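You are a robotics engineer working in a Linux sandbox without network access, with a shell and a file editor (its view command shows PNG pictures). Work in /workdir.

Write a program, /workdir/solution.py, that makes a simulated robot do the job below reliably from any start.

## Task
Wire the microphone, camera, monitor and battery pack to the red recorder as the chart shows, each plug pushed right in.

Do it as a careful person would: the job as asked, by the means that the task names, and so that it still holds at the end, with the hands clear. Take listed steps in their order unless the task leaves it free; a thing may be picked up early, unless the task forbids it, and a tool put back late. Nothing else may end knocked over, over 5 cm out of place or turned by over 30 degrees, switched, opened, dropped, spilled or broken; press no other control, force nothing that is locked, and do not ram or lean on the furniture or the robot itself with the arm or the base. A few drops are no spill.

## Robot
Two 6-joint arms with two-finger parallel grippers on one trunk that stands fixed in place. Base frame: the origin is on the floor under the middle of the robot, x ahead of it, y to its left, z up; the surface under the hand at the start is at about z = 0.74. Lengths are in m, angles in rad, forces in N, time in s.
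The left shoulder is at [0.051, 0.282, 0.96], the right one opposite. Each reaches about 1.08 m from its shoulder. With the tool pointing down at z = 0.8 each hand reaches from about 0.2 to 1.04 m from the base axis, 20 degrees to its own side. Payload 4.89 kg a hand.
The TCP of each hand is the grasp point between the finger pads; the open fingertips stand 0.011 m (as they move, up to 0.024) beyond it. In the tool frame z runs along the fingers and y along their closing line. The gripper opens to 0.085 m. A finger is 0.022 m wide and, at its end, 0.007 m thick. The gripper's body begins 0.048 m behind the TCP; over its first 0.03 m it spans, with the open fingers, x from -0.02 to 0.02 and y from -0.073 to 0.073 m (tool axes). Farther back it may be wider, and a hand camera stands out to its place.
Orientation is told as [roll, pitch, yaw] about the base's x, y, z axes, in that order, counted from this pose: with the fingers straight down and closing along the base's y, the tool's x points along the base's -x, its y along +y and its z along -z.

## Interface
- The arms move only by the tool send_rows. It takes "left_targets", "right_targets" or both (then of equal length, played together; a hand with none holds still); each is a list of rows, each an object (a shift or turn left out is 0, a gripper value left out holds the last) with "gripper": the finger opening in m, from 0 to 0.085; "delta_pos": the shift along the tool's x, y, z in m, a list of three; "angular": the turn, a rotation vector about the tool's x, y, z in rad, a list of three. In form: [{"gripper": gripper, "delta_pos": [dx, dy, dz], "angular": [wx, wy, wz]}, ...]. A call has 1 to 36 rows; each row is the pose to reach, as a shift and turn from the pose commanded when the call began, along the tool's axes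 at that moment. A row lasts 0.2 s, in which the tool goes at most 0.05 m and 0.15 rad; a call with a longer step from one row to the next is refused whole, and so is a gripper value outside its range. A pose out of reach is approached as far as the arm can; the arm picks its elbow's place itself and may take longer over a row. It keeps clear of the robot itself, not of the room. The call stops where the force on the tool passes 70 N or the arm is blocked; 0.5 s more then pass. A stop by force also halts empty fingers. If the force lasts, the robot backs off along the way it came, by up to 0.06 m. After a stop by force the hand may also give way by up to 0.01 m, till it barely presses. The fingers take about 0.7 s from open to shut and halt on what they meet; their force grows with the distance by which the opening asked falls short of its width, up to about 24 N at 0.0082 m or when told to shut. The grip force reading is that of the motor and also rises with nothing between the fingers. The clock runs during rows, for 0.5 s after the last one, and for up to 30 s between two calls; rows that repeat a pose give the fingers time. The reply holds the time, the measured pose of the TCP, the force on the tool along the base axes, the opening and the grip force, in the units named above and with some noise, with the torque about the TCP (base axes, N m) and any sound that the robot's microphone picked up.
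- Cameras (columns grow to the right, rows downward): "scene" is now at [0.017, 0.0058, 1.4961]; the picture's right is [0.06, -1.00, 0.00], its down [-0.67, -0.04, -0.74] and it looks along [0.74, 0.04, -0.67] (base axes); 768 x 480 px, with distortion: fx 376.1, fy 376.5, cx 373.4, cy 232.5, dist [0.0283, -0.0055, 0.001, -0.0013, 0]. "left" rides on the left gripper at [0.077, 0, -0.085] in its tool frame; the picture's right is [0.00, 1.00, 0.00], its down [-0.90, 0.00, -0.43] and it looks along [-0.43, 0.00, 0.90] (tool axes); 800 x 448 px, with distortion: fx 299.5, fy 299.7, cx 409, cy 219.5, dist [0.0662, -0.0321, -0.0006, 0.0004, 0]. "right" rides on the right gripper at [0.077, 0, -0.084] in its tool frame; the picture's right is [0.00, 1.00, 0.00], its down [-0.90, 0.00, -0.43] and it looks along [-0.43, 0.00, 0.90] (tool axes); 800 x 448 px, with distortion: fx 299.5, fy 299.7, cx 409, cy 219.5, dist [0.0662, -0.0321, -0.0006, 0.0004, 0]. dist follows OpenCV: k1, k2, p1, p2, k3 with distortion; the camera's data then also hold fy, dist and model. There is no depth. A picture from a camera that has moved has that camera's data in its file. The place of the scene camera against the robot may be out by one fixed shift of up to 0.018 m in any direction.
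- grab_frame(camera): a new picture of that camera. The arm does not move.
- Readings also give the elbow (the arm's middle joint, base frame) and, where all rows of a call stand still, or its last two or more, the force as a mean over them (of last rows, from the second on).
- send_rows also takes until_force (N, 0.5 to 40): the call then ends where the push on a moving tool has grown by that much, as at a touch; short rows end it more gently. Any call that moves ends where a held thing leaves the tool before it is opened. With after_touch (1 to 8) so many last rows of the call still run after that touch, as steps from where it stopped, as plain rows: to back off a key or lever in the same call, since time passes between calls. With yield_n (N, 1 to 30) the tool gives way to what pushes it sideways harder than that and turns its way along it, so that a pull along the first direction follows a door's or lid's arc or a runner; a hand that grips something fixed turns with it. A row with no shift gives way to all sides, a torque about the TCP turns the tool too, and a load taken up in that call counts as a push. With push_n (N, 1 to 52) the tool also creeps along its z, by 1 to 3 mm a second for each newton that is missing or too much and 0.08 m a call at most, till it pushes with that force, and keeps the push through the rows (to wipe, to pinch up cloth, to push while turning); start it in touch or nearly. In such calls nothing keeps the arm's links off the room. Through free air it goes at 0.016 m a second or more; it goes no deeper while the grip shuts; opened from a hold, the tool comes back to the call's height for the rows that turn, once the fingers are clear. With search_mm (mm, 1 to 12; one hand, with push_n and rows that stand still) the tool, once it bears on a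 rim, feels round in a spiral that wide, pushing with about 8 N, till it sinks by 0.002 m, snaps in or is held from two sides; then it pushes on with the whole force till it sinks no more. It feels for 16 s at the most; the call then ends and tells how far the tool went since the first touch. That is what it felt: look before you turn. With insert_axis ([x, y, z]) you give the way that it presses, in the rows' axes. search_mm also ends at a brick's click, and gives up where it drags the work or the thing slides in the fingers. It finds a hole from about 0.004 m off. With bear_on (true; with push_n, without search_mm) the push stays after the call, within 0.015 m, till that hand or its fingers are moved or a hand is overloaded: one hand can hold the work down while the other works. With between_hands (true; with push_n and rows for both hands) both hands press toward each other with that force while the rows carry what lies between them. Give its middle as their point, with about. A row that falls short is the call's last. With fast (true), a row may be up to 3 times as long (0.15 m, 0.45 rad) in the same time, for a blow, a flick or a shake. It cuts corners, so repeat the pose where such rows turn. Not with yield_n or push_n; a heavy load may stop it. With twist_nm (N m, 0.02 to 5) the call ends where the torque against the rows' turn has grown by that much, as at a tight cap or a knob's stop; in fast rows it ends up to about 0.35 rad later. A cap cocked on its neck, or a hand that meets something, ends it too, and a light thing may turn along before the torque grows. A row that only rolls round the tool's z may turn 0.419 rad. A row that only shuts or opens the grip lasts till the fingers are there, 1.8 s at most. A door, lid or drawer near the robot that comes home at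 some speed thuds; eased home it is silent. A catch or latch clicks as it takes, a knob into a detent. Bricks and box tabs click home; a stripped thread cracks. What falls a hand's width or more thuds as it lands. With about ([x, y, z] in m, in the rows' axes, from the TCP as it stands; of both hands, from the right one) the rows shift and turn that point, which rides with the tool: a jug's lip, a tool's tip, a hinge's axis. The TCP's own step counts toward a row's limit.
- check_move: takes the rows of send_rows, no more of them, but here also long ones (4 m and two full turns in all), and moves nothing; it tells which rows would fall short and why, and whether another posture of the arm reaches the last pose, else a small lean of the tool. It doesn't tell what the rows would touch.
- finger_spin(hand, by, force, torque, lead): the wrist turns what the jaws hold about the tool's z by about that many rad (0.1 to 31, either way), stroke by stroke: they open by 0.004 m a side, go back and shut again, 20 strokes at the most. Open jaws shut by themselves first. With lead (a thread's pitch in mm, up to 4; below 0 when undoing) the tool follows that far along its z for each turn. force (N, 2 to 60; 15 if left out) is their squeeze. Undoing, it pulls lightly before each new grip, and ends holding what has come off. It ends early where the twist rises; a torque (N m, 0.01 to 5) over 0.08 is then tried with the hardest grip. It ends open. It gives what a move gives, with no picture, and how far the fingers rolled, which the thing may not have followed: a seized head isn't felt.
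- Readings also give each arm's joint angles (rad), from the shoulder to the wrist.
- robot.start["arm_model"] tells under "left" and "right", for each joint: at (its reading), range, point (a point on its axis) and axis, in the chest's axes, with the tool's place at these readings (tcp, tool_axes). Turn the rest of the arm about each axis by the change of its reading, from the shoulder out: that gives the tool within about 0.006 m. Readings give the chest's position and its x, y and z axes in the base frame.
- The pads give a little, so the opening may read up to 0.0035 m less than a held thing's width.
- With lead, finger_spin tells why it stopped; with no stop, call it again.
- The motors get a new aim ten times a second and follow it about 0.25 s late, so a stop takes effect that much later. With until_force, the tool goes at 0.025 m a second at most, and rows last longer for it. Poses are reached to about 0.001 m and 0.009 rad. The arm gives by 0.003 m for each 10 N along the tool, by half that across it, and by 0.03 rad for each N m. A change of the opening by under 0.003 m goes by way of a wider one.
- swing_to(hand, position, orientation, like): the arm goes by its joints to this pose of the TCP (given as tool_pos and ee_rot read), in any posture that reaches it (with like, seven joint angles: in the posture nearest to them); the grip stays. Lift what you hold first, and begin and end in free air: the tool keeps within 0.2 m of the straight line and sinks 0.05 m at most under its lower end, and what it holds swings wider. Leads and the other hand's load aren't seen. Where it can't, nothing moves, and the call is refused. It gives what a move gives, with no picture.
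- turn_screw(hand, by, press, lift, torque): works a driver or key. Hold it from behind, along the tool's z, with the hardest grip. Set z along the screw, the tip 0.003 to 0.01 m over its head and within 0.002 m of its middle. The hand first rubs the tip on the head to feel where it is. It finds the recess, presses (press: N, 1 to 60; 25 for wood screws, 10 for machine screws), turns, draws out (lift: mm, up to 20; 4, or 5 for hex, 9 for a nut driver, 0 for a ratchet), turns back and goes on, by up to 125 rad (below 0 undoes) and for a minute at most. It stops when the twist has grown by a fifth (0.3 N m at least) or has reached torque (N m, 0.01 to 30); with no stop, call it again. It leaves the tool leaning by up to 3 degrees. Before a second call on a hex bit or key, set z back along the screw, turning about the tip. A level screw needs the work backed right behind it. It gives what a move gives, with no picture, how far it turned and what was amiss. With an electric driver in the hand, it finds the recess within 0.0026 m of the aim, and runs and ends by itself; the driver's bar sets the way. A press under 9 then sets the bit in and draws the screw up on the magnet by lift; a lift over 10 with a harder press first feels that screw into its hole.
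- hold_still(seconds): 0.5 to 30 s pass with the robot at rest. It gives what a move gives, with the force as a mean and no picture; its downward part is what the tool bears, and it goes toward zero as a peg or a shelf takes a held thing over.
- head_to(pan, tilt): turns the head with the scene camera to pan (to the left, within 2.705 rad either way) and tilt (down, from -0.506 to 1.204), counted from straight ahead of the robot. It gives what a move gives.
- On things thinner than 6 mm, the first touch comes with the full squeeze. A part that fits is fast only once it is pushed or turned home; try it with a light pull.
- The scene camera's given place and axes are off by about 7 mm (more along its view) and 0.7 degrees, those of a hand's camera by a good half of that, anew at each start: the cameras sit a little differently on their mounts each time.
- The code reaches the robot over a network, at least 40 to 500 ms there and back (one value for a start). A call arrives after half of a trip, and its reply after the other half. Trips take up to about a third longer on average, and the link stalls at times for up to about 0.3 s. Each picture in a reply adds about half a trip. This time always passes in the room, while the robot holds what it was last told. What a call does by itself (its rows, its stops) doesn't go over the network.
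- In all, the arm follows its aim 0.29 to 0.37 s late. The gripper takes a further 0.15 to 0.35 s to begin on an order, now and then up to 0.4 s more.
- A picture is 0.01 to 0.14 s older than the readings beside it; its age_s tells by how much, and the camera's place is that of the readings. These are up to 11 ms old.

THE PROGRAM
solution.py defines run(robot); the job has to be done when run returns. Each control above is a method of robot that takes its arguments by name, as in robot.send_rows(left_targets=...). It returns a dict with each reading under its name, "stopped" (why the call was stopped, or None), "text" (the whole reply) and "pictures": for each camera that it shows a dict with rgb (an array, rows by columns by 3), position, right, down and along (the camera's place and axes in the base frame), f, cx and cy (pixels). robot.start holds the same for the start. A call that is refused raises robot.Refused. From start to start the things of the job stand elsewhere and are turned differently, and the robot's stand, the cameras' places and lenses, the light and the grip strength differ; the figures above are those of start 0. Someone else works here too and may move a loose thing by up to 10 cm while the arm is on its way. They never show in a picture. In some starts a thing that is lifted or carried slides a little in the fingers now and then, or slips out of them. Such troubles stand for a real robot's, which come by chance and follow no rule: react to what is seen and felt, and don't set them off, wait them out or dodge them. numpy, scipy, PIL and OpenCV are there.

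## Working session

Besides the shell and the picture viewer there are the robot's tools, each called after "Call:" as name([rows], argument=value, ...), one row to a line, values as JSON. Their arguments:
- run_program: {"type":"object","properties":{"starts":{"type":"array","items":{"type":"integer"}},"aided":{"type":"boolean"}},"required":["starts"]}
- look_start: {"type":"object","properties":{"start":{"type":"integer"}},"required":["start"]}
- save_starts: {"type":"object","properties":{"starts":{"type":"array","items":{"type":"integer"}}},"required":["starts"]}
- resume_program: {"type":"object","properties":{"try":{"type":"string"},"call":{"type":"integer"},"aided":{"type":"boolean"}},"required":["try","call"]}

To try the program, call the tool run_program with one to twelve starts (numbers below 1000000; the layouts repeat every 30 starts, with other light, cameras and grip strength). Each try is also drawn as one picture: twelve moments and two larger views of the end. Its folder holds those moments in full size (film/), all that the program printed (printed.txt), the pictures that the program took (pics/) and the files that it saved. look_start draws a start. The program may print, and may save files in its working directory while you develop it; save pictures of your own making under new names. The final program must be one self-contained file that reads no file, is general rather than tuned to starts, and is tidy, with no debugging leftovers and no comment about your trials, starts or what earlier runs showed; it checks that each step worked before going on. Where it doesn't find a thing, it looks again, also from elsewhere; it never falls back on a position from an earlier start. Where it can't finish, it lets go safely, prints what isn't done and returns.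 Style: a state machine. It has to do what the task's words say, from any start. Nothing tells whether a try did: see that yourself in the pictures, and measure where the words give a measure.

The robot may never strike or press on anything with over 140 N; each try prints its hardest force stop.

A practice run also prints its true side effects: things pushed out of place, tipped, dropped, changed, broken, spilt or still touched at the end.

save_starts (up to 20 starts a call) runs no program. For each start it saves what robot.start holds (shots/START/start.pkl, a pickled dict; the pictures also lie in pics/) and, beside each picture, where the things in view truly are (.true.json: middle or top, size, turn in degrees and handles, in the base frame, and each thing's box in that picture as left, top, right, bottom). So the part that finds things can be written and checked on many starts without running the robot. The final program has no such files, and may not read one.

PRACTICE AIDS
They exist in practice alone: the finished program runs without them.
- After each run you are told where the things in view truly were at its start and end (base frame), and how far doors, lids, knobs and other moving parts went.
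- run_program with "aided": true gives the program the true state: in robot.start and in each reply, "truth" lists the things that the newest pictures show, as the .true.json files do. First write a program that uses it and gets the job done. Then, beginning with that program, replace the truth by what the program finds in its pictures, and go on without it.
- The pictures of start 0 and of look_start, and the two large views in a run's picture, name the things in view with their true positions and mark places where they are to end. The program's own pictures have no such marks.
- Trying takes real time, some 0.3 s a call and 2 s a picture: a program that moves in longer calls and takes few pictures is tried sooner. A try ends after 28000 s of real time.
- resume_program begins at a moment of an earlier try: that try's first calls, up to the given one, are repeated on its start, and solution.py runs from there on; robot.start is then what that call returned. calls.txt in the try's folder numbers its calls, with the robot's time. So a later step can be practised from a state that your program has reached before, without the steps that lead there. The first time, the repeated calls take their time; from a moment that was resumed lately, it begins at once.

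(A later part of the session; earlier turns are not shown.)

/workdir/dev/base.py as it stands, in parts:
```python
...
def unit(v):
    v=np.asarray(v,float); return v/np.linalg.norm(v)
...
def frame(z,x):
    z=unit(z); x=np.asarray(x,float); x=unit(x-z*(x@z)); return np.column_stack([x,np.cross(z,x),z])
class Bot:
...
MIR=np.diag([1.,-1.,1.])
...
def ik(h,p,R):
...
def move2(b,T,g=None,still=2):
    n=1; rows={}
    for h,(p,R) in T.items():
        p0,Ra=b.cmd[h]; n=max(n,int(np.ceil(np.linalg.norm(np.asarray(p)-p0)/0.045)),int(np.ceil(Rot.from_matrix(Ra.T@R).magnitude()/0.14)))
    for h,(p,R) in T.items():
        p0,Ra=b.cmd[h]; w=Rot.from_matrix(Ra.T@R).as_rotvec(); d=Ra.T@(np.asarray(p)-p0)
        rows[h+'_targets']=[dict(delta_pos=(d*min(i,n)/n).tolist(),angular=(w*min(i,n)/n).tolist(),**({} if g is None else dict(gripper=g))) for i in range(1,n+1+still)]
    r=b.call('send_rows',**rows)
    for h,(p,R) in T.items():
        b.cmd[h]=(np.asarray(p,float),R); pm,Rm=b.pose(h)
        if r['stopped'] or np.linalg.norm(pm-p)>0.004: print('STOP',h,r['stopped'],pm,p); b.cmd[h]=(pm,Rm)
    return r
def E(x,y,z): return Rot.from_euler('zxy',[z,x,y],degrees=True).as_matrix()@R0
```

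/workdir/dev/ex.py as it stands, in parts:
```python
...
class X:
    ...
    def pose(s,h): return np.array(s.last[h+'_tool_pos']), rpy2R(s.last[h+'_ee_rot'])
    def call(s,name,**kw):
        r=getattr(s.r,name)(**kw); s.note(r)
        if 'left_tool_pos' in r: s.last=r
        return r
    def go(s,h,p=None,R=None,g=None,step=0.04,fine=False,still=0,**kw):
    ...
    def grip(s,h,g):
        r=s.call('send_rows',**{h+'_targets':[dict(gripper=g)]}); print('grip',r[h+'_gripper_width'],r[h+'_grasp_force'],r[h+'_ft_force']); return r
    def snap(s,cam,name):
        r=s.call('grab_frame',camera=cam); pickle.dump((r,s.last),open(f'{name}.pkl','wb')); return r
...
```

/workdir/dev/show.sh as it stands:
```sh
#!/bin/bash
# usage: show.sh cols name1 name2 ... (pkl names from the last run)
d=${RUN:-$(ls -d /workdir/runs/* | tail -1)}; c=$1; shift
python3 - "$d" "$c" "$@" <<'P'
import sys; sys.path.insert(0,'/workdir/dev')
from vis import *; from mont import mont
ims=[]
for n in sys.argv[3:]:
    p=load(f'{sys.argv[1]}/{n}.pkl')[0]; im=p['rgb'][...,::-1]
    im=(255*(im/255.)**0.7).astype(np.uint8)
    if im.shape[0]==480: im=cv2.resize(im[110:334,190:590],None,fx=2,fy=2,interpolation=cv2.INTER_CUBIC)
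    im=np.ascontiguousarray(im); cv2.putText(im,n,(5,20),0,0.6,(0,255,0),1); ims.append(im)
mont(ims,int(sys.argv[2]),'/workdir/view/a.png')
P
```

View /workdir/view/a.png

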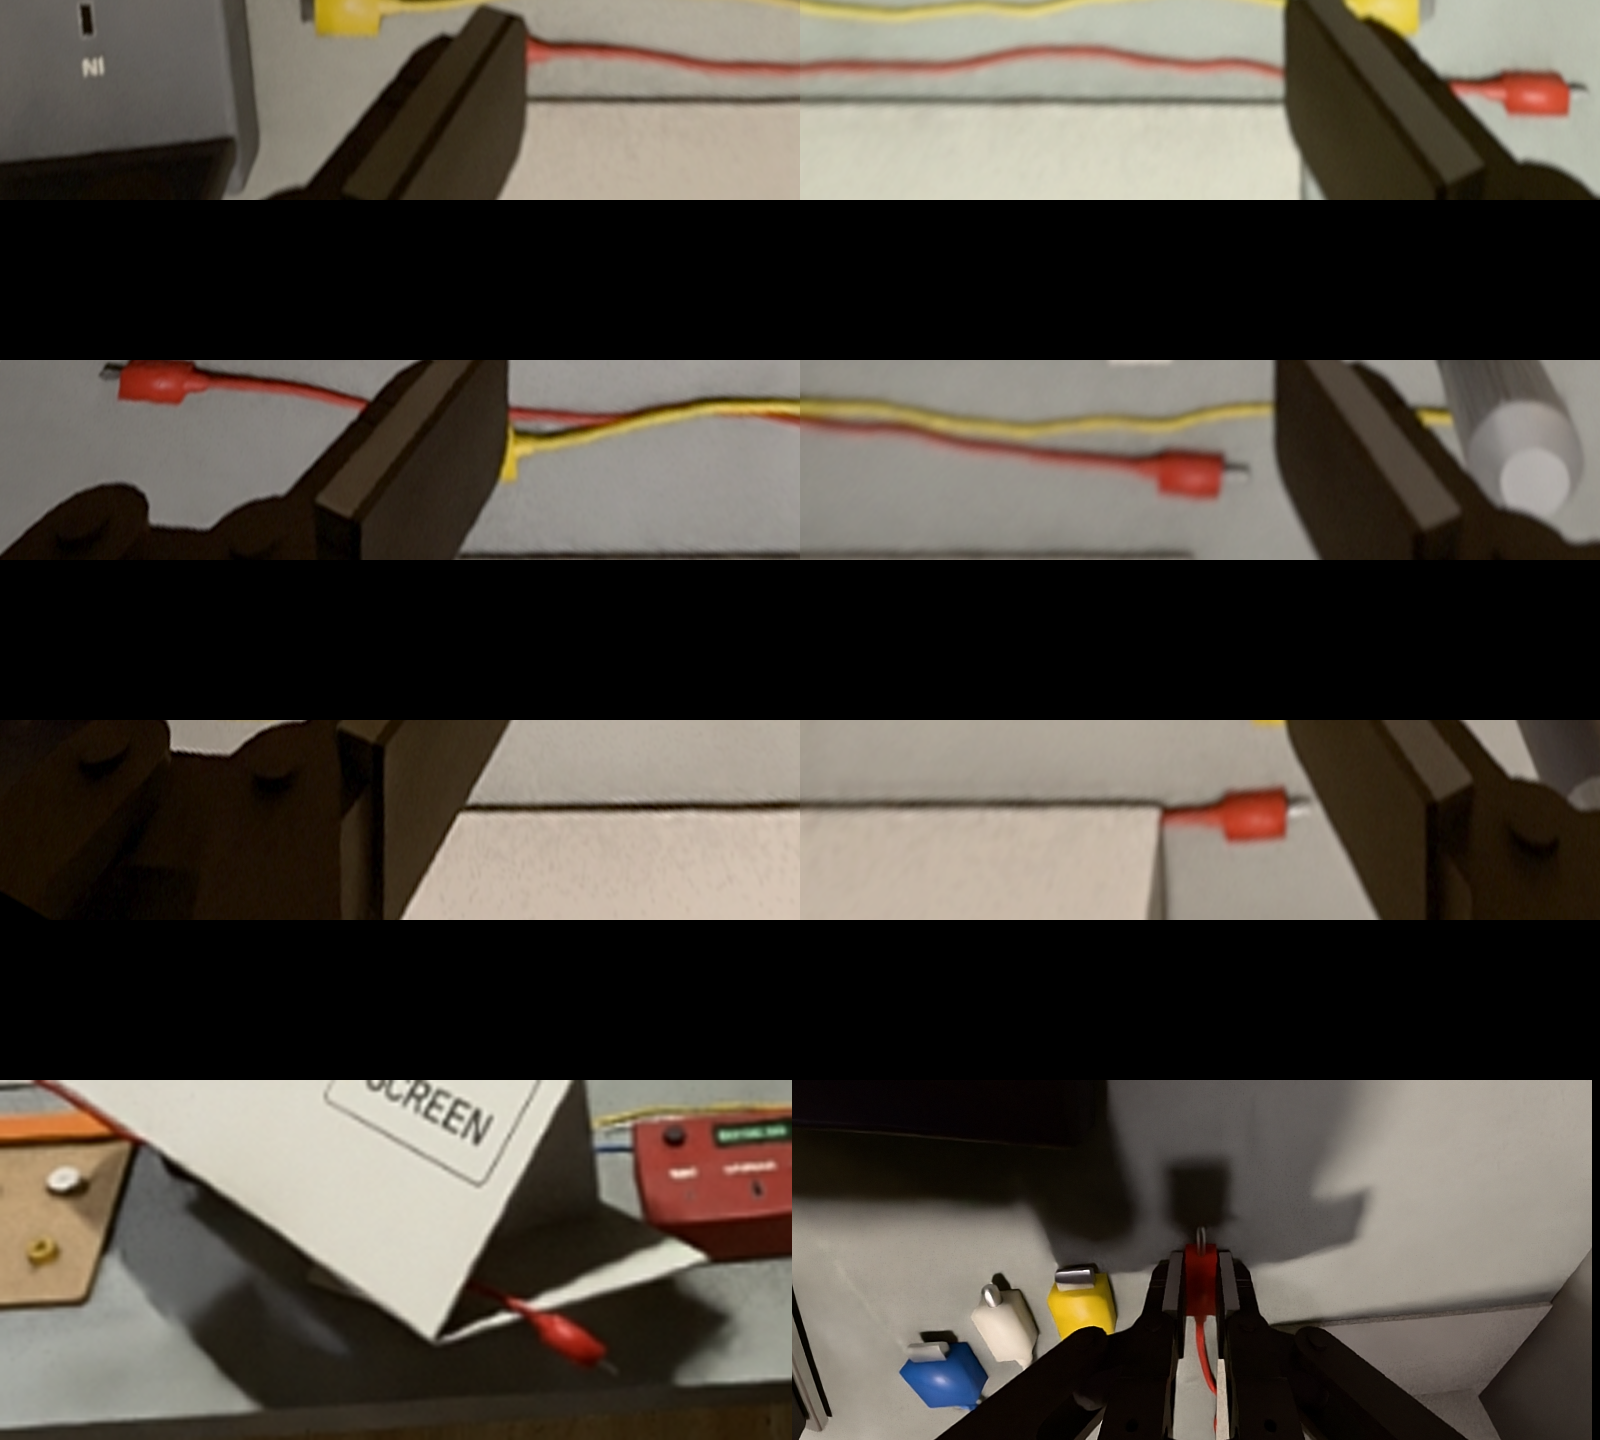

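```bash
cd /workdir; cat dev/base.py dev/ex.py > solution.py; cat >> solution.py <<'E'
def run(robot):
    b=X(robot); h='left'; t0=time.time()
    B=np.array([0.942,0.141,0.7465]); a=np.array([0.017,1.,0])
    z=unit([0.1,-0.12,-1]); R=frame(z,a); p=np.array([B[0],B[1]+0.002,0.743])-0.0235*z
    b.go(h,[0.85,0.14,1.0],R,g=0.028); b.go(h,p+[0,0,0.1],R); b.go(h,p+[0,0,0.01],R,fine=True)
    b.go(h,p,R,step=0.005,until_force=4); b.grip(h,0)
    z2=unit([1,0.35,-0.7]); R2=frame(z2,[0,0,1]); F=np.array([0.957,-0.2,0.785]); print(ik('right',F-0.024*z2,R2))
    b.go('right',F-0.15*z2+[0,0,0.05],R2,g=0); b.go('right',F-0.05*z2,R2); b.snap('right','a0')
    r=b.go('right',F-0.0*z2,R2,until_force=8); print(b.pose('right')[0]+0.024*z2)
    r=b.call('send_rows',right_targets=[{}]*8,push_n=15,bear_on=True); print(b.pose('right')[0]+0.024*z2,r['right_mean force'])
    b.snap('right','a1'); print('setup',time.time()-t0,b.last['clock'])
    for i,d in enumerate([[0,0,.015],[-.05,-.02,.02],[-.1,-.06,.03],[-.12,-.1,.04],[-.14,-.14,.06],[-.16,-.16,.06],[-.18,-.18,.06],[-.2,-.2,.06]]):
        r=b.go(h,p+d,R,step=0.01,still=2,until_force=12); print(d,r['left_mean force'] if 'left_mean force' in r else r['left_ft_force'],r['right_ft_force'],r['left_gripper_width'],r.get('heard'))
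        if i in (2,4,5,7): b.snap('right',f's{i}')
    b.snap('scene','s9'); print([t['centre'] for t in b.truth if t['name']=='red plug'])
    print(time.time()-t0,b.last['clock'])
E
```

```text
(no output)
```

Call:
run_program(starts=[2], aided=true)

```text
start 2: the program ran to its end; ended at 43 s after 25 calls; force stops 0; side effects: red lead a is still touched; filming chart is still touched; picture: runs/010_start2/film.png
truly, at the start (base frame, m): red lead middle [0.969, -0.114, 0.745]; red plug middle [0.942, 0.143, 0.746], turned -1.0 degrees; red plug middle [0.993, -0.373, 0.746], turned 5.0 degrees; blue lead middle [0.814, -0.131, 0.743]; blue plug middle [0.817, 0.092, 0.746], turned -1.0 degrees; blue plug middle [0.81, -0.353, 0.746], turned -1.0 degrees; white lead middle [0.855, -0.105, 0.743]; white plug middle [0.855, 0.123, 0.746], turned 0.0 degrees; white plug middle [0.855, -0.333, 0.746], turned 0.0 degrees; yellow lead middle [0.887, -0.13, 0.743]; yellow plug middle [0.889, 0.128, 0.746], turned 0.0 degrees; yellow plug middle [0.887, -0.387, 0.746], turned 0.0 degrees; camera middle [0.706, 0.127, 0.781], turned -115.0 degrees; battery pack middle [0.727, -0.373, 0.771], turned -85.0 degrees; thumb nut middle [0.715, 0.38, 0.753], turned -90.0 degrees; microphone middle [0.86, 0.257, 0.82], turned -98.0 degrees
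truly, at the end (base frame, m): red lead middle [0.901, -0.16, 0.756]; red plug middle [0.742, -0.059, 0.806], turned -1.0 degrees; red plug middle [1.001, -0.374, 0.746], turned 9.0 degrees; blue lead middle [0.807, -0.131, 0.743]; blue plug middle [0.784, 0.089, 0.746], turned 7.0 degrees; blue plug middle [0.81, -0.353, 0.746], turned -1.0 degrees; white lead middle [0.827, -0.108, 0.743]; white plug middle [0.807, 0.115, 0.746], turned -12.0 degrees; white plug middle [0.855, -0.333, 0.746], turned 0.0 degrees; yellow lead middle [0.857, -0.139, 0.743]; yellow plug middle [0.823, 0.103, 0.746], turned -21.0 degrees; yellow plug middle [0.887, -0.39, 0.746], turned 0.0 degrees; recorder middle [0.736, -0.125, 0.767], turned -87.0 degrees; wiring chart middle [0.978, -0.105, 0.873], turned -66.0 degrees; camera middle [0.706, 0.127, 0.781], turned -115.0 degrees; battery pack middle [0.727, -0.373, 0.771], turned -85.0 degrees
grip 0.0132 26.1 [-0.3, 0.8, 0.0]
[0.0184 1.109  0.     1.3326 3.4046 1.3067 2.9619]
STOP right stopped in row 4 (right hand): the arm was blocked (forearm on something outside); the commanded pose is now the measured one [-0.0024 -0.0022  0.0019] [0.2, -0.7, 0.4]
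STOP right stopped in row 1 (right hand): the arm was blocked (forearm on something outside); the commanded pose is now the measured one [-0.027  -0.0128  0.0362] [-0.8, 1.2, -0.2]
[ 0.9489 -0.2062  0.808 ]
[ 0.9652 -0.2034  0.8232] [0.66, -0.14, 0.15]
setup 55.06594109535217 20.8
[0, 0, 0.015] [0.15, -0.96, -0.48] [-0.2, 0.2, -0.3] 0.0132 None
[-0.05, -0.02, 0.02] [0.6, -0.31, -0.86] [-0.7, -0.1, -0.4] 0.0132 None
[-0.1, -0.06, 0.03] [0.62, -0.01, -0.45] [-0.5, 0.0, -0.8] 0.0132 None
[-0.12, -0.1, 0.04] [0.68, 0.35, -0.99] [-0.2, -1.1, 1.5] 0.0132 None
[-0.14, -0.14, 0.06] [0.95, 1.12, -2.11] [-1.5, -1.8, 2.6] 0.0132 None
[-0.16, -0.16, 0.06] [0.12, 0.31, -0.53] [-3.3, -1.2, 2.4] 0.0132 None
[-0.18, -0.18, 0.06] [0.24, 0.0, -0.32] [-4.7, -0.9, 2.9] 0.0128 None
[-0.2, -0.2, 0.06] [1.85, 0.25, -0.82] [-4.3, 0.6, 1.9] 0.0128 None
[[0.742, -0.059, 0.806], [1.001, -0.374, 0.746]]
163.63460874557495 42.8
```

```bash
cd /workdir; dev/show.sh 2 a1 s2 s4 s5 s7 s9
```

```text
(no output)
```

View /workdir/view/a.png

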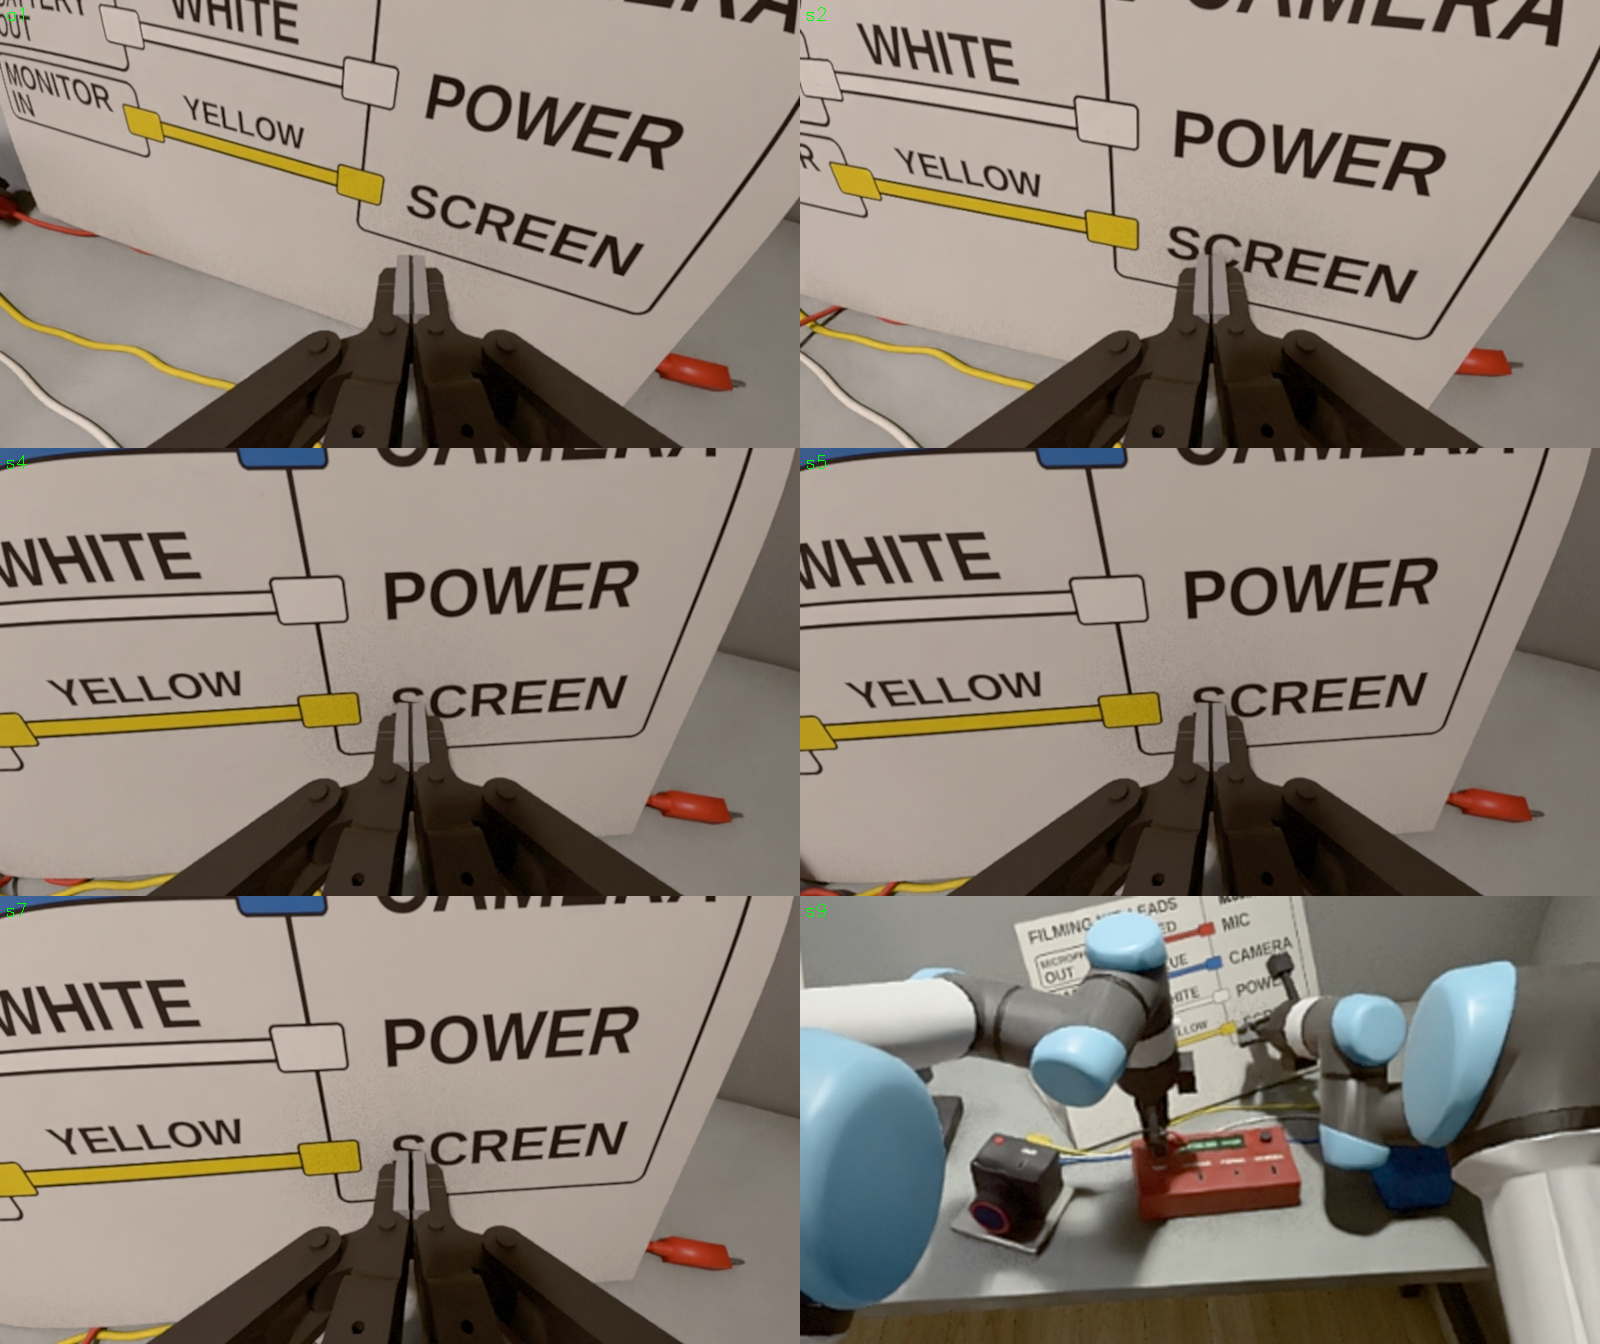

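```bash
cd /workdir; cat > dev/sv.py <<'E'
VIEWS=[([0.68,0.28,1.02],E(0,0,0)),([0.78,0.20,1.0],E(0,0,75)),([0.80,0.14,1.0],E(-25,0,0)),([0.87,0.24,1.0],E(0,-25,-35)),([0.82,0.32,1.0],E(0,0,-80)),([0.66,0.32,1.0],E(0,22,-20))]
def run(robot):
    b=Bot(robot); t0=time.time()
    for i,(p,R) in enumerate(VIEWS):
        p=np.array(p); b.cmd={h:b.pose(h) for h in ('left','right')}
        move2(b,{'left':(p,R),'right':(MIR@p,MIR@R@MIR)},g=0.0,still=1)
        b.snap('left',f'L{i}'); b.snap('right',f'R{i}')
    print('T %.0f %.0f'%(t0%10000,time.time()%10000))
E
sed -e "s/print('STOP',h,r\['stopped'\],pm,p); //" dev/base.py | cat - dev/sv.py > solution.py; python3 -c "
exec(open('solution.py').read())
for p,R in VIEWS: print(R[:,2].round(2),R[:,0].round(2),ik('left',p,R))"
```

```text
[ 0.  0. -1.] [-1.  0.  0.] [0.00966702 0.34048873 0.         1.48457272 1.82506145 1.57079633
 0.00966702]
[ 0.  0. -1.] [-0.26 -0.97  0.  ] [0.11760474 0.63863281 0.         1.08386042 1.72249323 1.57079633
 1.42660168]
[ 0.   -0.42 -0.91] [-1.  0.  0.] [0.05870963 0.67211616 0.         1.09372458 1.79319494 1.13526727
 0.06476274]
[ 0.42  0.   -0.91] [-0.74  0.57 -0.35] [ 0.06451254  0.64337336  0.          1.24630942  2.32521803  1.59804497
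 -0.55238254]
[ 0.  0. -1.] [-0.17  0.98  0.  ] [-0.04488443  0.67593681  0.          1.0216055   1.69754232  1.57079633
 -1.44114783]
[-0.37  0.   -0.93] [-0.87  0.34  0.35] [-0.04942558  0.50706841  0.          1.24254476  1.36606496  1.589305
 -0.39489769]
```

Call:
run_program(starts=[30,31,32,33,34,35,36,37,38,39,40,41], aided=true)

```text
start 30: the program ran to its end; ended at 21 s after 18 calls; force stops 0; side effects: none; picture: runs/011_start30/film.png
truly, at the start (base frame, m): red lead middle [0.925, -0.005, 0.743]; red plug middle [0.925, 0.255, 0.746], turned 0.0 degrees; red plug middle [0.925, -0.265, 0.746], turned 0.0 degrees; blue lead middle [0.804, 0.003, 0.743]; blue plug middle [0.789, 0.225, 0.746], turned 4.0 degrees; blue plug middle [0.82, -0.219, 0.746], turned 4.0 degrees; white lead middle [0.855, -0.005, 0.743]; white plug middle [0.855, 0.223, 0.746], turned 0.0 degrees; white plug middle [0.855, -0.233, 0.746], turned 0.0 degrees; yellow lead middle [0.891, -0.006, 0.743]; yellow plug middle [0.893, 0.252, 0.746], turned 0.0 degrees; yellow plug middle [0.89, -0.263, 0.746], turned 0.0 degrees; camera middle [0.676, 0.225, 0.781], turned -109.0 degrees; battery pack middle [0.721, -0.269, 0.771], turned -97.0 degrees; recorder middle [0.734, -0.029, 0.768], turned -99.0 degrees; microphone middle [0.815, 0.376, 0.82], turned -97.0 degrees
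truly, at the end (base frame, m): red lead middle [0.925, -0.005, 0.743]; red plug middle [0.925, 0.255, 0.746], turned 0.0 degrees; red plug middle [0.925, -0.265, 0.746], turned 0.0 degrees; blue lead middle [0.804, 0.003, 0.743]; blue plug middle [0.789, 0.225, 0.746], turned 4.0 degrees; blue plug middle [0.82, -0.219, 0.746], turned 4.0 degrees; white lead middle [0.855, -0.005, 0.743]; white plug middle [0.855, 0.223, 0.746], turned 0.0 degrees; white plug middle [0.855, -0.233, 0.746], turned 0.0 degrees; yellow lead middle [0.891, -0.006, 0.743]; yellow plug middle [0.893, 0.252, 0.746], turned 0.0 degrees; yellow plug middle [0.89, -0.263, 0.746], turned 0.0 degrees; battery pack middle [0.721, -0.269, 0.771], turned -97.0 degrees; camera middle [0.676, 0.225, 0.781], turned -109.0 degrees; microphone middle [0.815, 0.376, 0.82], turned -97.0 degrees; thumb nut middle [0.715, 0.48, 0.753], turned -90.0 degrees
T 3552 3830

start 31: the program ran to its end; ended at 17 s after 18 calls; force stops 0; side effects: none; picture: runs/011_start31/film.png
truly, at the start (base frame, m): red lead middle [0.925, -0.005, 0.743]; red plug middle [0.925, 0.255, 0.746], turned 0.0 degrees; red plug middle [0.925, -0.265, 0.746], turned 0.0 degrees; blue lead middle [0.811, -0.057, 0.743]; blue plug middle [0.819, 0.165, 0.746], turned -2.0 degrees; blue plug middle [0.804, -0.28, 0.746], turned -2.0 degrees; white lead middle [0.853, -0.046, 0.743]; white plug middle [0.856, 0.181, 0.746], turned -1.0 degrees; white plug middle [0.849, -0.274, 0.746], turned -1.0 degrees; yellow lead middle [0.89, -0.015, 0.743]; yellow plug middle [0.89, 0.242, 0.746], turned 0.0 degrees; yellow plug middle [0.89, -0.272, 0.746], turned 0.0 degrees; battery pack middle [0.717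, -0.323, 0.771], turned -77.0 degrees; camera middle [0.709, 0.207, 0.781], turned -81.0 degrees; monitor middle [0.912, -0.381, 0.795], turned -95.0 degrees; recorder middle [0.689, -0.047, 0.767], turned -104.0 degrees
truly, at the end (base frame, m): red lead middle [0.925, -0.005, 0.743]; red plug middle [0.925, 0.255, 0.746], turned 0.0 degrees; red plug middle [0.925, -0.265, 0.746], turned 0.0 degrees; blue lead middle [0.811, -0.057, 0.743]; blue plug middle [0.819, 0.165, 0.746], turned -2.0 degrees; blue plug middle [0.804, -0.28, 0.746], turned -2.0 degrees; white lead middle [0.853, -0.046, 0.743]; white plug middle [0.856, 0.181, 0.746], turned -1.0 degrees; white plug middle [0.849, -0.274, 0.746], turned -1.0 degrees; yellow lead middle [0.89, -0.015, 0.743]; yellow plug middle [0.89, 0.242, 0.746], turned 0.0 degrees; yellow plug middle [0.89, -0.272, 0.746], turned 0.0 degrees; battery pack middle [0.717, -0.323, 0.771], turned -77.0 degrees; camera middle [0.709, 0.207, 0.781], turned -81.0 degrees; microphone middle [0.79, 0.361, 0.82], turned -85.0 degrees; thumb nut middle [0.715, 0.48, 0.753], turned -90.0 degrees
T 3503 3767

start 32: the program ran to its end; ended at 20 s after 18 calls; force stops 0; side effects: none; picture: runs/011_start32/film.png
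truly, at the start (base frame, m): red lead middle [0.969, -0.114, 0.745]; red plug middle [0.942, 0.143, 0.746], turned -1.0 degrees; red plug middle [0.993, -0.373, 0.746], turned 5.0 degrees; blue lead middle [0.814, -0.131, 0.743]; blue plug middle [0.817, 0.092, 0.746], turned -1.0 degrees; blue plug middle [0.81, -0.353, 0.746], turned -1.0 degrees; white lead middle [0.855, -0.105, 0.743]; white plug middle [0.855, 0.123, 0.746], turned 0.0 degrees; white plug middle [0.855, -0.333, 0.746], turned 0.0 degrees; yellow lead middle [0.887, -0.13, 0.743]; yellow plug middle [0.889, 0.128, 0.746], turned 0.0 degrees; yellow plug middle [0.887, -0.387, 0.746], turned 0.0 degrees; camera middle [0.706, 0.127, 0.781], turned -115.0 degrees; battery pack middle [0.727, -0.373, 0.771], turned -85.0 degrees; recorder middle [0.736, -0.125, 0.767], turned -87.0 degrees; thumb nut middle [0.715, 0.38, 0.753], turned -90.0 degrees
truly, at the end (base frame, m): red lead middle [0.969, -0.114, 0.745]; red plug middle [0.942, 0.143, 0.746], turned -1.0 degrees; red plug middle [0.993, -0.373, 0.746], turned 5.0 degrees; blue lead middle [0.814, -0.131, 0.743]; blue plug middle [0.817, 0.092, 0.746], turned -1.0 degrees; blue plug middle [0.81, -0.353, 0.746], turned -1.0 degrees; white lead middle [0.855, -0.105, 0.743]; white plug middle [0.855, 0.123, 0.746], turned 0.0 degrees; white plug middle [0.855, -0.333, 0.746], turned 0.0 degrees; yellow lead middle [0.887, -0.13, 0.743]; yellow plug middle [0.889, 0.128, 0.746], turned 0.0 degrees; yellow plug middle [0.887, -0.387, 0.746], turned 0.0 degrees; battery pack middle [0.727, -0.373, 0.771], turned -85.0 degrees; thumb nut middle [0.715, 0.38, 0.753], turned -90.0 degrees; white spacer middle [0.78, 0.38, 0.757], turned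 -90.0 degrees; thumb nut middle [0.715, 0.44, 0.753], turned -90.0 degrees
T 3505 3769

start 33: the program ran to its end; ended at 19 s after 18 calls; force stops 0; side effects: none; picture: runs/011_start33/film.png
truly, at the start (base frame, m): red lead middle [0.933, -0.024, 0.743]; red plug middle [0.961, 0.234, 0.746], turned -6.0 degrees; red plug middle [0.904, -0.282, 0.746], turned -6.0 degrees; blue lead middle [0.82, -0.125, 0.743]; blue plug middle [0.82, 0.097, 0.746], turned 0.0 degrees; blue plug middle [0.82, -0.347, 0.746], turned 0.0 degrees; white lead middle [0.855, -0.105, 0.743]; white plug middle [0.855, 0.123, 0.746], turned 0.0 degrees; white plug middle [0.855, -0.333, 0.746], turned 0.0 degrees; yellow lead middle [0.89, -0.115, 0.743]; yellow plug middle [0.89, 0.142, 0.746], turned 0.0 degrees; yellow plug middle [0.89, -0.372, 0.746], turned 0.0 degrees; camera middle [0.721, 0.158, 0.781], turned -103.0 degrees; battery pack middle [0.72, -0.383, 0.771], turned -55.0 degrees; thumb nut middle [0.715, 0.38, 0.753], turned -90.0 degrees; white spacer middle [0.78, 0.38, 0.757], turned -90.0 degrees
truly, at the end (base frame, m): red lead middle [0.933, -0.024, 0.743]; red plug middle [0.961, 0.234, 0.746], turned -6.0 degrees; red plug middle [0.904, -0.282, 0.746], turned -6.0 degrees; blue lead middle [0.82, -0.125, 0.743]; blue plug middle [0.82, 0.097, 0.746], turned 0.0 degrees; blue plug middle [0.82, -0.347, 0.746], turned 0.0 degrees; white lead middle [0.855, -0.105, 0.743]; white plug middle [0.855, 0.123, 0.746], turned 0.0 degrees; white plug middle [0.855, -0.333, 0.746], turned 0.0 degrees; yellow lead middle [0.89, -0.115, 0.743]; yellow plug middle [0.89, 0.142, 0.746], turned 0.0 degrees; yellow plug middle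 [0.89, -0.372, 0.746], turned 0.0 degrees; battery pack middle [0.72, -0.383, 0.771], turned -55.0 degrees; thumb nut middle [0.715, 0.38, 0.753], turned -90.0 degrees; white spacer middle [0.78, 0.38, 0.757], turned -90.0 degrees; thumb nut middle [0.715, 0.44, 0.753], turned -90.0 degrees
T 3555 3824

start 34: the program ran to its end; ended at 17 s after 18 calls; force stops 0; side effects: none; picture: runs/011_start34/film.png
truly, at the start (base frame, m): red lead middle [0.989, -0.014, 0.743]; red plug middle [1.007, 0.245, 0.747], turned -10.0 degrees; red plug middle [0.974, -0.274, 0.746], turned -3.0 degrees; blue lead middle [0.858, 0.009, 0.744]; blue plug middle [0.862, 0.231, 0.746], turned 1.0 degrees; blue plug middle [0.87, -0.212, 0.746], turned 5.0 degrees; white lead middle [0.849, -0.069, 0.743]; white plug middle [0.896, 0.15, 0.746], turned -27.0 degrees; white plug middle [0.837, -0.295, 0.746], turned -2.0 degrees; yellow lead middle [0.94, -0.015, 0.743]; yellow plug middle [0.94, 0.242, 0.746], turned 0.0 degrees; yellow plug middle [0.94, -0.272, 0.746], turned 0.0 degrees; camera middle [0.754, 0.277, 0.781], turned -72.0 degrees; battery pack middle [0.734, -0.329, 0.771], turned -96.0 degrees; thumb nut middle [0.765, 0.48, 0.753], turned -90.0 degrees; microphone middle [0.914, 0.364, 0.82], turned -102.0 degrees
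truly, at the end (base frame, m): red lead middle [0.989, -0.014, 0.743]; red plug middle [1.007, 0.245, 0.747], turned -10.0 degrees; red plug middle [0.974, -0.274, 0.746], turned -3.0 degrees; blue lead middle [0.858, 0.009, 0.744]; blue plug middle [0.862, 0.231, 0.746], turned 1.0 degrees; blue plug middle [0.87, -0.212, 0.746], turned 5.0 degrees; white lead middle [0.849, -0.069, 0.743]; white plug middle [0.896, 0.15, 0.746], turned -27.0 degrees; white plug middle [0.837, -0.295, 0.746], turned -2.0 degrees; yellow lead middle [0.94, -0.015, 0.743]; yellow plug middle [0.94, 0.242, 0.746], turned 0.0 degrees; yellow plug middle [0.94, -0.272, 0.746], turned 0.0 degrees; battery pack middle [0.734, -0.329, 0.771], turned -96.0 degrees; camera middle [0.754, 0.277, 0.781], turned -72.0 degrees; thumb nut middle [0.765, 0.48, 0.753], turned -90.0 degrees; white spacer middle [0.83, 0.48, 0.757], turned -90.0 degrees
T 3624 3866

start 35: the program ran to its end; ended at 18 s after 18 calls; force stops 0; side effects: none; picture: runs/011_start35/film.png
truly, at the start (base frame, m): red lead middle [0.925, -0.005, 0.743]; red plug middle [0.925, 0.255, 0.746], turned 0.0 degrees; red plug middle [0.925, -0.265, 0.746], turned 0.0 degrees; blue lead middle [0.82, -0.025, 0.743]; blue plug middle [0.82, 0.197, 0.746], turned 0.0 degrees; blue plug middle [0.82, -0.247, 0.746], turned 0.0 degrees; white lead middle [0.855, -0.005, 0.743]; white plug middle [0.855, 0.223, 0.746], turned 0.0 degrees; white plug middle [0.855, -0.233, 0.746], turned 0.0 degrees; yellow lead middle [0.89, -0.015, 0.743]; yellow plug middle [0.89, 0.242, 0.746], turned 0.0 degrees; yellow plug middle [0.89, -0.272, 0.746], turned 0.0 degrees; microphone middle [0.778, 0.369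, 0.82], turned -73.0 degrees; camera middle [0.721, 0.22, 0.781], turned -83.0 degrees; thumb nut middle [0.715, 0.48, 0.753], turned -90.0 degrees; white spacer middle [0.78, 0.48, 0.757], turned -90.0 degrees
truly, at the end (base frame, m): red lead middle [0.925, -0.005, 0.743]; red plug middle [0.925, 0.255, 0.746], turned 0.0 degrees; red plug middle [0.925, -0.265, 0.746], turned 0.0 degrees; blue lead middle [0.82, -0.025, 0.743]; blue plug middle [0.82, 0.197, 0.746], turned 0.0 degrees; blue plug middle [0.82, -0.247, 0.746], turned 0.0 degrees; white lead middle [0.855, -0.005, 0.743]; white plug middle [0.855, 0.223, 0.746], turned 0.0 degrees; white plug middle [0.855, -0.233, 0.746], turned 0.0 degrees; yellow lead middle [0.89, -0.015, 0.743]; yellow plug middle [0.89, 0.242, 0.746], turned 0.0 degrees; yellow plug middle [0.89, -0.272, 0.746], turned 0.0 degrees; battery pack middle [0.692, -0.273, 0.771], turned -100.0 degrees; camera middle [0.721, 0.22, 0.781], turned -83.0 degrees; microphone middle [0.778, 0.369, 0.82], turned -73.0 degrees; thumb nut middle [0.715, 0.48, 0.753], turned -90.0 degrees
T 3622 3871

start 36: the program ran to its end; ended at 23 s after 18 calls; force stops 0; side effects: none; picture: runs/011_start36/film.png
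truly, at the start (base frame, m): red lead middle [0.951, -0.103, 0.746]; red plug middle [0.943, 0.155, 0.747], turned 7.0 degrees; red plug middle [0.955, -0.362, 0.746], turned 1.0 degrees; blue lead middle [0.734, -0.105, 0.743]; blue plug middle [0.782, 0.113, 0.746], turned -12.0 degrees; blue plug middle [0.687, -0.322, 0.746], turned -12.0 degrees; white lead middle [0.852, -0.075, 0.743]; white plug middle [0.843, 0.153, 0.746], turned 2.0 degrees; white plug middle [0.86, -0.302, 0.746], turned 2.0 degrees; yellow lead middle [0.89, -0.115, 0.743]; yellow plug middle [0.89, 0.142, 0.746], turned 0.0 degrees; yellow plug middle [0.89, -0.372, 0.746], turned 0.0 degrees; battery pack middle [0.715, -0.424, 0.771], turned -84.0 degrees; camera middle [0.671, 0.191, 0.781], turned -101.0 degrees; recorder middle [0.698, -0.117, 0.768], turned -88.0 degrees; monitor middle [0.866, -0.494, 0.795], turned -90.0 degrees
truly, at the end (base frame, m): red lead middle [0.951, -0.103, 0.746]; red plug middle [0.943, 0.155, 0.747], turned 7.0 degrees; red plug middle [0.955, -0.362, 0.746], turned 1.0 degrees; blue lead middle [0.734, -0.105, 0.743]; blue plug middle [0.782, 0.113, 0.746], turned -12.0 degrees; blue plug middle [0.687, -0.322, 0.746], turned -12.0 degrees; white lead middle [0.852, -0.075, 0.743]; white plug middle [0.843, 0.153, 0.746], turned 2.0 degrees; white plug middle [0.86, -0.302, 0.746], turned 2.0 degrees; yellow lead middle [0.89, -0.115, 0.743]; yellow plug middle [0.89, 0.142, 0.746], turned 0.0 degrees; yellow plug middle [0.89, -0.372, 0.746], turned 0.0 degrees; battery pack middle [0.715, -0.424, 0.771], turned -84.0 degrees; camera middle [0.671, 0.191, 0.781], turned -101.0 degrees; thumb nut middle [0.715, 0.38, 0.753], turned -90.0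 degrees; white spacer middle [0.78, 0.38, 0.757], turned -90.0 degrees
T 3556 3841

start 37: the program ran to its end; ended at 17 s after 18 calls; force stops 0; side effects: none; picture: runs/011_start37/film.png
truly, at the start (base frame, m): red lead middle [0.992, -0.026, 0.744]; red plug middle [0.983, 0.233, 0.746], turned 2.0 degrees; red plug middle [1.002, -0.284, 0.746], turned 1.0 degrees; blue lead middle [0.92, -0.125, 0.743]; blue plug middle [0.92, -0.347, 0.746], turned 0.0 degrees; white lead middle [0.955, -0.105, 0.743]; white plug middle [0.955, 0.123, 0.746], turned 0.0 degrees; white plug middle [0.955, -0.333, 0.746], turned 0.0 degrees; yellow lead middle [0.992, -0.114, 0.743]; yellow plug middle [1.002, 0.144, 0.746], turned -3.0 degrees; yellow plug middle [0.99, -0.372, 0.746], turned -1.0 degrees; microphone middle [0.83, 0.231, 0.82], turned -68.0 degrees; camera middle [0.828, 0.085, 0.781], turned -79.0 degrees
truly, at the end (base frame, m): red lead middle [0.992, -0.026, 0.744]; red plug middle [0.983, 0.233, 0.746], turned 2.0 degrees; red plug middle [1.002, -0.284, 0.746], turned 1.0 degrees; blue lead middle [0.92, -0.125, 0.743]; blue plug middle [0.92, -0.347, 0.746], turned 0.0 degrees; white lead middle [0.955, -0.105, 0.743]; white plug middle [0.955, -0.333, 0.746], turned 0.0 degrees; yellow lead middle [0.992, -0.114, 0.743]; yellow plug middle [1.002, 0.144, 0.746], turned -3.0 degrees; yellow plug middle [0.99, -0.372, 0.746], turned -1.0 degrees; microphone middle [0.83, 0.231, 0.82], turned -68.0 degrees; thumb nut middle [0.815, 0.38, 0.753], turned -90.0 degrees; battery pack middle [0.834, -0.425, 0.771], turned -76.0 degrees; thumb nut middle [0.815, 0.44, 0.753], turned -90.0 degrees; recorder middle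 [0.799, -0.153, 0.767], turned -73.0 degrees; white spacer middle [0.88, 0.38, 0.757], turned -90.0 degrees
T 3504 3770

start 38: the program ran to its end; ended at 22 s after 18 calls; force stops 0; side effects: none; picture: runs/011_start38/film.png
truly, at the start (base frame, m): red lead middle [0.981, -0.112, 0.743]; red plug middle [1.004, 0.147, 0.746], turned -5.0 degrees; red plug middle [0.957, -0.371, 0.746], turned -5.0 degrees; blue lead middle [0.876, -0.173, 0.743]; blue plug middle [0.922, 0.044, 0.746], turned -9.0 degrees; blue plug middle [0.825, -0.39, 0.747], turned -13.0 degrees; white lead middle [0.929, -0.106, 0.743]; white plug middle [0.939, 0.121, 0.746], turned 1.0 degrees; white plug middle [0.917, -0.333, 0.746], turned -3.0 degrees; yellow lead middle [0.979, 0.049, 0.744]; yellow plug middle [0.976, 0.307, 0.746], turned 0.0 degrees; yellow plug middle [0.993, -0.207, 0.747], turned 8.0 degrees; battery pack middle [0.814, -0.281, 0.772], turned -78.0 degrees; camera middle [0.768, 0.13, 0.781], turned -85.0 degrees; microphone middle [0.844, 0.27, 0.82], turned -107.0 degrees; recorder middle [0.803, -0.097, 0.767], turned -75.0 degrees
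truly, at the end (base frame, m): red lead middle [0.981, -0.112, 0.743]; red plug middle [1.004, 0.147, 0.746], turned -5.0 degrees; red plug middle [0.957, -0.371, 0.746], turned -5.0 degrees; blue lead middle [0.876, -0.173, 0.743]; blue plug middle [0.922, 0.044, 0.746], turned -9.0 degrees; blue plug middle [0.825, -0.39, 0.747], turned -13.0 degrees; white lead middle [0.929, -0.106, 0.743]; white plug middle [0.939, 0.121, 0.746], turned 1.0 degrees; white plug middle [0.917, -0.333, 0.746], turned -3.0 degrees; yellow lead middle [0.979, 0.049, 0.744]; yellow plug middle [0.976, 0.307, 0.746], turned 0.0 degrees; yellow plug middle [0.993, -0.207, 0.747], turned 8.0 degrees; battery pack middle [0.814, -0.281, 0.772], turned -78.0 degrees; microphone middle [0.844, 0.27, 0.82], turned -107.0 degrees; thumb nut middle [0.815, 0.43, 0.753], turned -90.0 degrees; camera middle [0.768, 0.13, 0.781], turned -85.0 degrees
T 3552 3827

start 39: the program ran to its end; ended at 16 s after 18 calls; force stops 0; side effects: none; picture: runs/011_start39/film.png
truly, at the start (base frame, m): red lead middle [0.959, -0.006, 0.746]; red plug middle [0.941, 0.254, 0.746], turned 4.0 degrees; red plug middle [0.974, -0.266, 0.747], turned 4.0 degrees; blue lead middle [0.82, 0.034, 0.743]; blue plug middle [0.822, 0.256, 0.746], turned 0.0 degrees; blue plug middle [0.818, -0.189, 0.746], turned -1.0 degrees; white lead middle [0.855, -0.005, 0.743]; white plug middle [0.855, 0.223, 0.746], turned 0.0 degrees; white plug middle [0.855, -0.233, 0.746], turned 0.0 degrees; yellow lead middle [0.89, -0.015, 0.743]; yellow plug middle [0.89, 0.242, 0.746], turned 0.0 degrees; yellow plug middle [0.89, -0.272, 0.746], turned 0.0 degrees; battery pack middle [0.682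, -0.198, 0.771], turned -98.0 degrees; camera middle [0.679, 0.236, 0.781], turned -112.0 degrees; recorder middle [0.727, -0.023, 0.767], turned -96.0 degrees
truly, at the end (base frame, m): red plug middle [0.941, 0.254, 0.746], turned 4.0 degrees; red plug middle [0.974, -0.266, 0.747], turned 4.0 degrees; blue lead middle [0.82, 0.034, 0.743]; blue plug middle [0.822, 0.256, 0.746], turned 0.0 degrees; blue plug middle [0.818, -0.189, 0.746], turned -1.0 degrees; white lead middle [0.855, -0.005, 0.743]; white plug middle [0.855, 0.223, 0.746], turned 0.0 degrees; white plug middle [0.855, -0.233, 0.746], turned 0.0 degrees; yellow lead middle [0.89, -0.015, 0.743]; yellow plug middle [0.89, 0.242, 0.746], turned 0.0 degrees; yellow plug middle [0.89, -0.272, 0.746], turned 0.0 degrees; camera middle [0.679, 0.236, 0.781], turned -112.0 degrees; battery pack middle [0.682, -0.198, 0.771], turned -98.0 degrees; thumb nut middle [0.715, 0.48, 0.753], turned -90.0 degrees; microphone middle [0.865, 0.351, 0.82], turned -103.0 degrees; white spacer middle [0.78, 0.48, 0.757], turned -90.0 degrees
T 3502 3647

start 40: the program ran to its end; ended at 22 s after 18 calls; force stops 0; side effects: none; picture: runs/011_start40/film.png
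truly, at the start (base frame, m): red lead middle [0.925, -0.005, 0.743]; red plug middle [0.925, 0.255, 0.746], turned 0.0 degrees; red plug middle [0.925, -0.265, 0.746], turned 0.0 degrees; blue lead middle [0.81, -0.061, 0.743]; blue plug middle [0.811, 0.162, 0.746], turned 0.0 degrees; blue plug middle [0.806, -0.284, 0.746], turned -1.0 degrees; white lead middle [0.798, 0.084, 0.743]; white plug middle [0.799, 0.312, 0.746], turned 0.0 degrees; white plug middle [0.799, -0.143, 0.746], turned 0.0 degrees; yellow lead middle [0.889, -0.011, 0.743]; yellow plug middle [0.889, 0.246, 0.746], turned 0.0 degrees; yellow plug middle [0.889, -0.269, 0.746], turned 0.0 degrees; battery pack middle [0.707, -0.288, 0.771], turned -108.0 degrees; recorder middle [0.723, -0.016, 0.767], turned -90.0 degrees; camera middle [0.717, 0.289, 0.781], turned -92.0 degrees; monitor middle [0.893, -0.395, 0.795], turned -83.0 degrees
truly, at the end (base frame, m): red lead middle [0.925, -0.005, 0.743]; red plug middle [0.925, 0.255, 0.746], turned 0.0 degrees; red plug middle [0.925, -0.265, 0.746], turned 0.0 degrees; blue lead middle [0.81, -0.061, 0.743]; blue plug middle [0.811, 0.162, 0.746], turned 0.0 degrees; blue plug middle [0.806, -0.284, 0.746], turned -1.0 degrees; white lead middle [0.798, 0.084, 0.743]; white plug middle [0.799, 0.312, 0.746], turned 0.0 degrees; white plug middle [0.799, -0.143, 0.746], turned 0.0 degrees; yellow lead middle [0.889, -0.011, 0.743]; yellow plug middle [0.889, 0.246, 0.746], turned 0.0 degrees; yellow plug middle [0.889, -0.269, 0.746], turned 0.0 degrees; camera middle [0.717, 0.289, 0.781], turned -92.0 degrees; battery pack middle [0.707, -0.288, 0.771], turned -108.0 degrees; thumb nut middle [0.715, 0.48, 0.753], turned -90.0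 degrees; white spacer middle [0.78, 0.48, 0.757], turned -90.0 degrees
T 3625 3870

start 41: the program ran to its end; ended at 20 s after 18 calls; force stops 0; side effects: none; picture: runs/011_start41/film.png
truly, at the start (base frame, m): red lead middle [1.068, -0.08, 0.745]; red plug middle [1.052, 0.18, 0.746], turned 5.0 degrees; red plug middle [1.085, -0.339, 0.746], turned 4.0 degrees; blue lead middle [0.906, -0.026, 0.743]; blue plug middle [0.918, 0.196, 0.746], turned -3.0 degrees; blue plug middle [0.894, -0.248, 0.746], turned -3.0 degrees; white lead middle [0.949, -0.028, 0.743]; white plug middle [0.952, 0.2, 0.746], turned -1.0 degrees; white plug middle [0.945, -0.255, 0.746], turned -1.0 degrees; yellow lead middle [0.99, -0.067, 0.743]; yellow plug middle [0.992, 0.191, 0.746], turned 0.0 degrees; yellow plug middle [0.989, -0.324, 0.746], turned 0.0 degrees; battery pack middle [0.794, -0.275, 0.771], turned -117.0 degrees; camera middle [0.785, 0.139, 0.781], turned -72.0 degrees; recorder middle [0.831, -0.089, 0.767], turned -98.0 degrees; thumb nut middle [0.815, 0.43, 0.753], turned -90.0 degrees
truly, at the end (base frame, m): red plug middle [1.052, 0.18, 0.746], turned 5.0 degrees; red plug middle [1.085, -0.339, 0.746], turned 4.0 degrees; blue lead middle [0.906, -0.026, 0.743]; blue plug middle [0.918, 0.196, 0.746], turned -3.0 degrees; blue plug middle [0.894, -0.248, 0.746], turned -3.0 degrees; white lead middle [0.949, -0.028, 0.743]; white plug middle [0.952, 0.2, 0.746], turned -1.0 degrees; white plug middle [0.945, -0.255, 0.746], turned -1.0 degrees; yellow lead middle [0.99, -0.067, 0.743]; yellow plug middle [0.992, 0.191, 0.746], turned 0.0 degrees; yellow plug middle [0.989, -0.324, 0.746], turned 0.0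 degrees; battery pack middle [0.794, -0.275, 0.771], turned -117.0 degrees; thumb nut middle [0.815, 0.43, 0.753], turned -90.0 degrees; camera middle [0.785, 0.139, 0.781], turned -72.0 degrees; thumb nut middle [0.815, 0.49, 0.753], turned -90.0 degrees; microphone middle [0.91, 0.3, 0.82], turned -92.0 degrees
T 3625 3872
```

```bash
cd /workdir; cat runs/011*/printed.txt
```

```text
T 3552 3830
T 3503 3767
T 3505 3769
T 3555 3824
T 3624 3866
T 3622 3871
T 3556 3841
T 3504 3770
T 3552 3827
T 3502 3647
T 3625 3870
T 3625 3872
```

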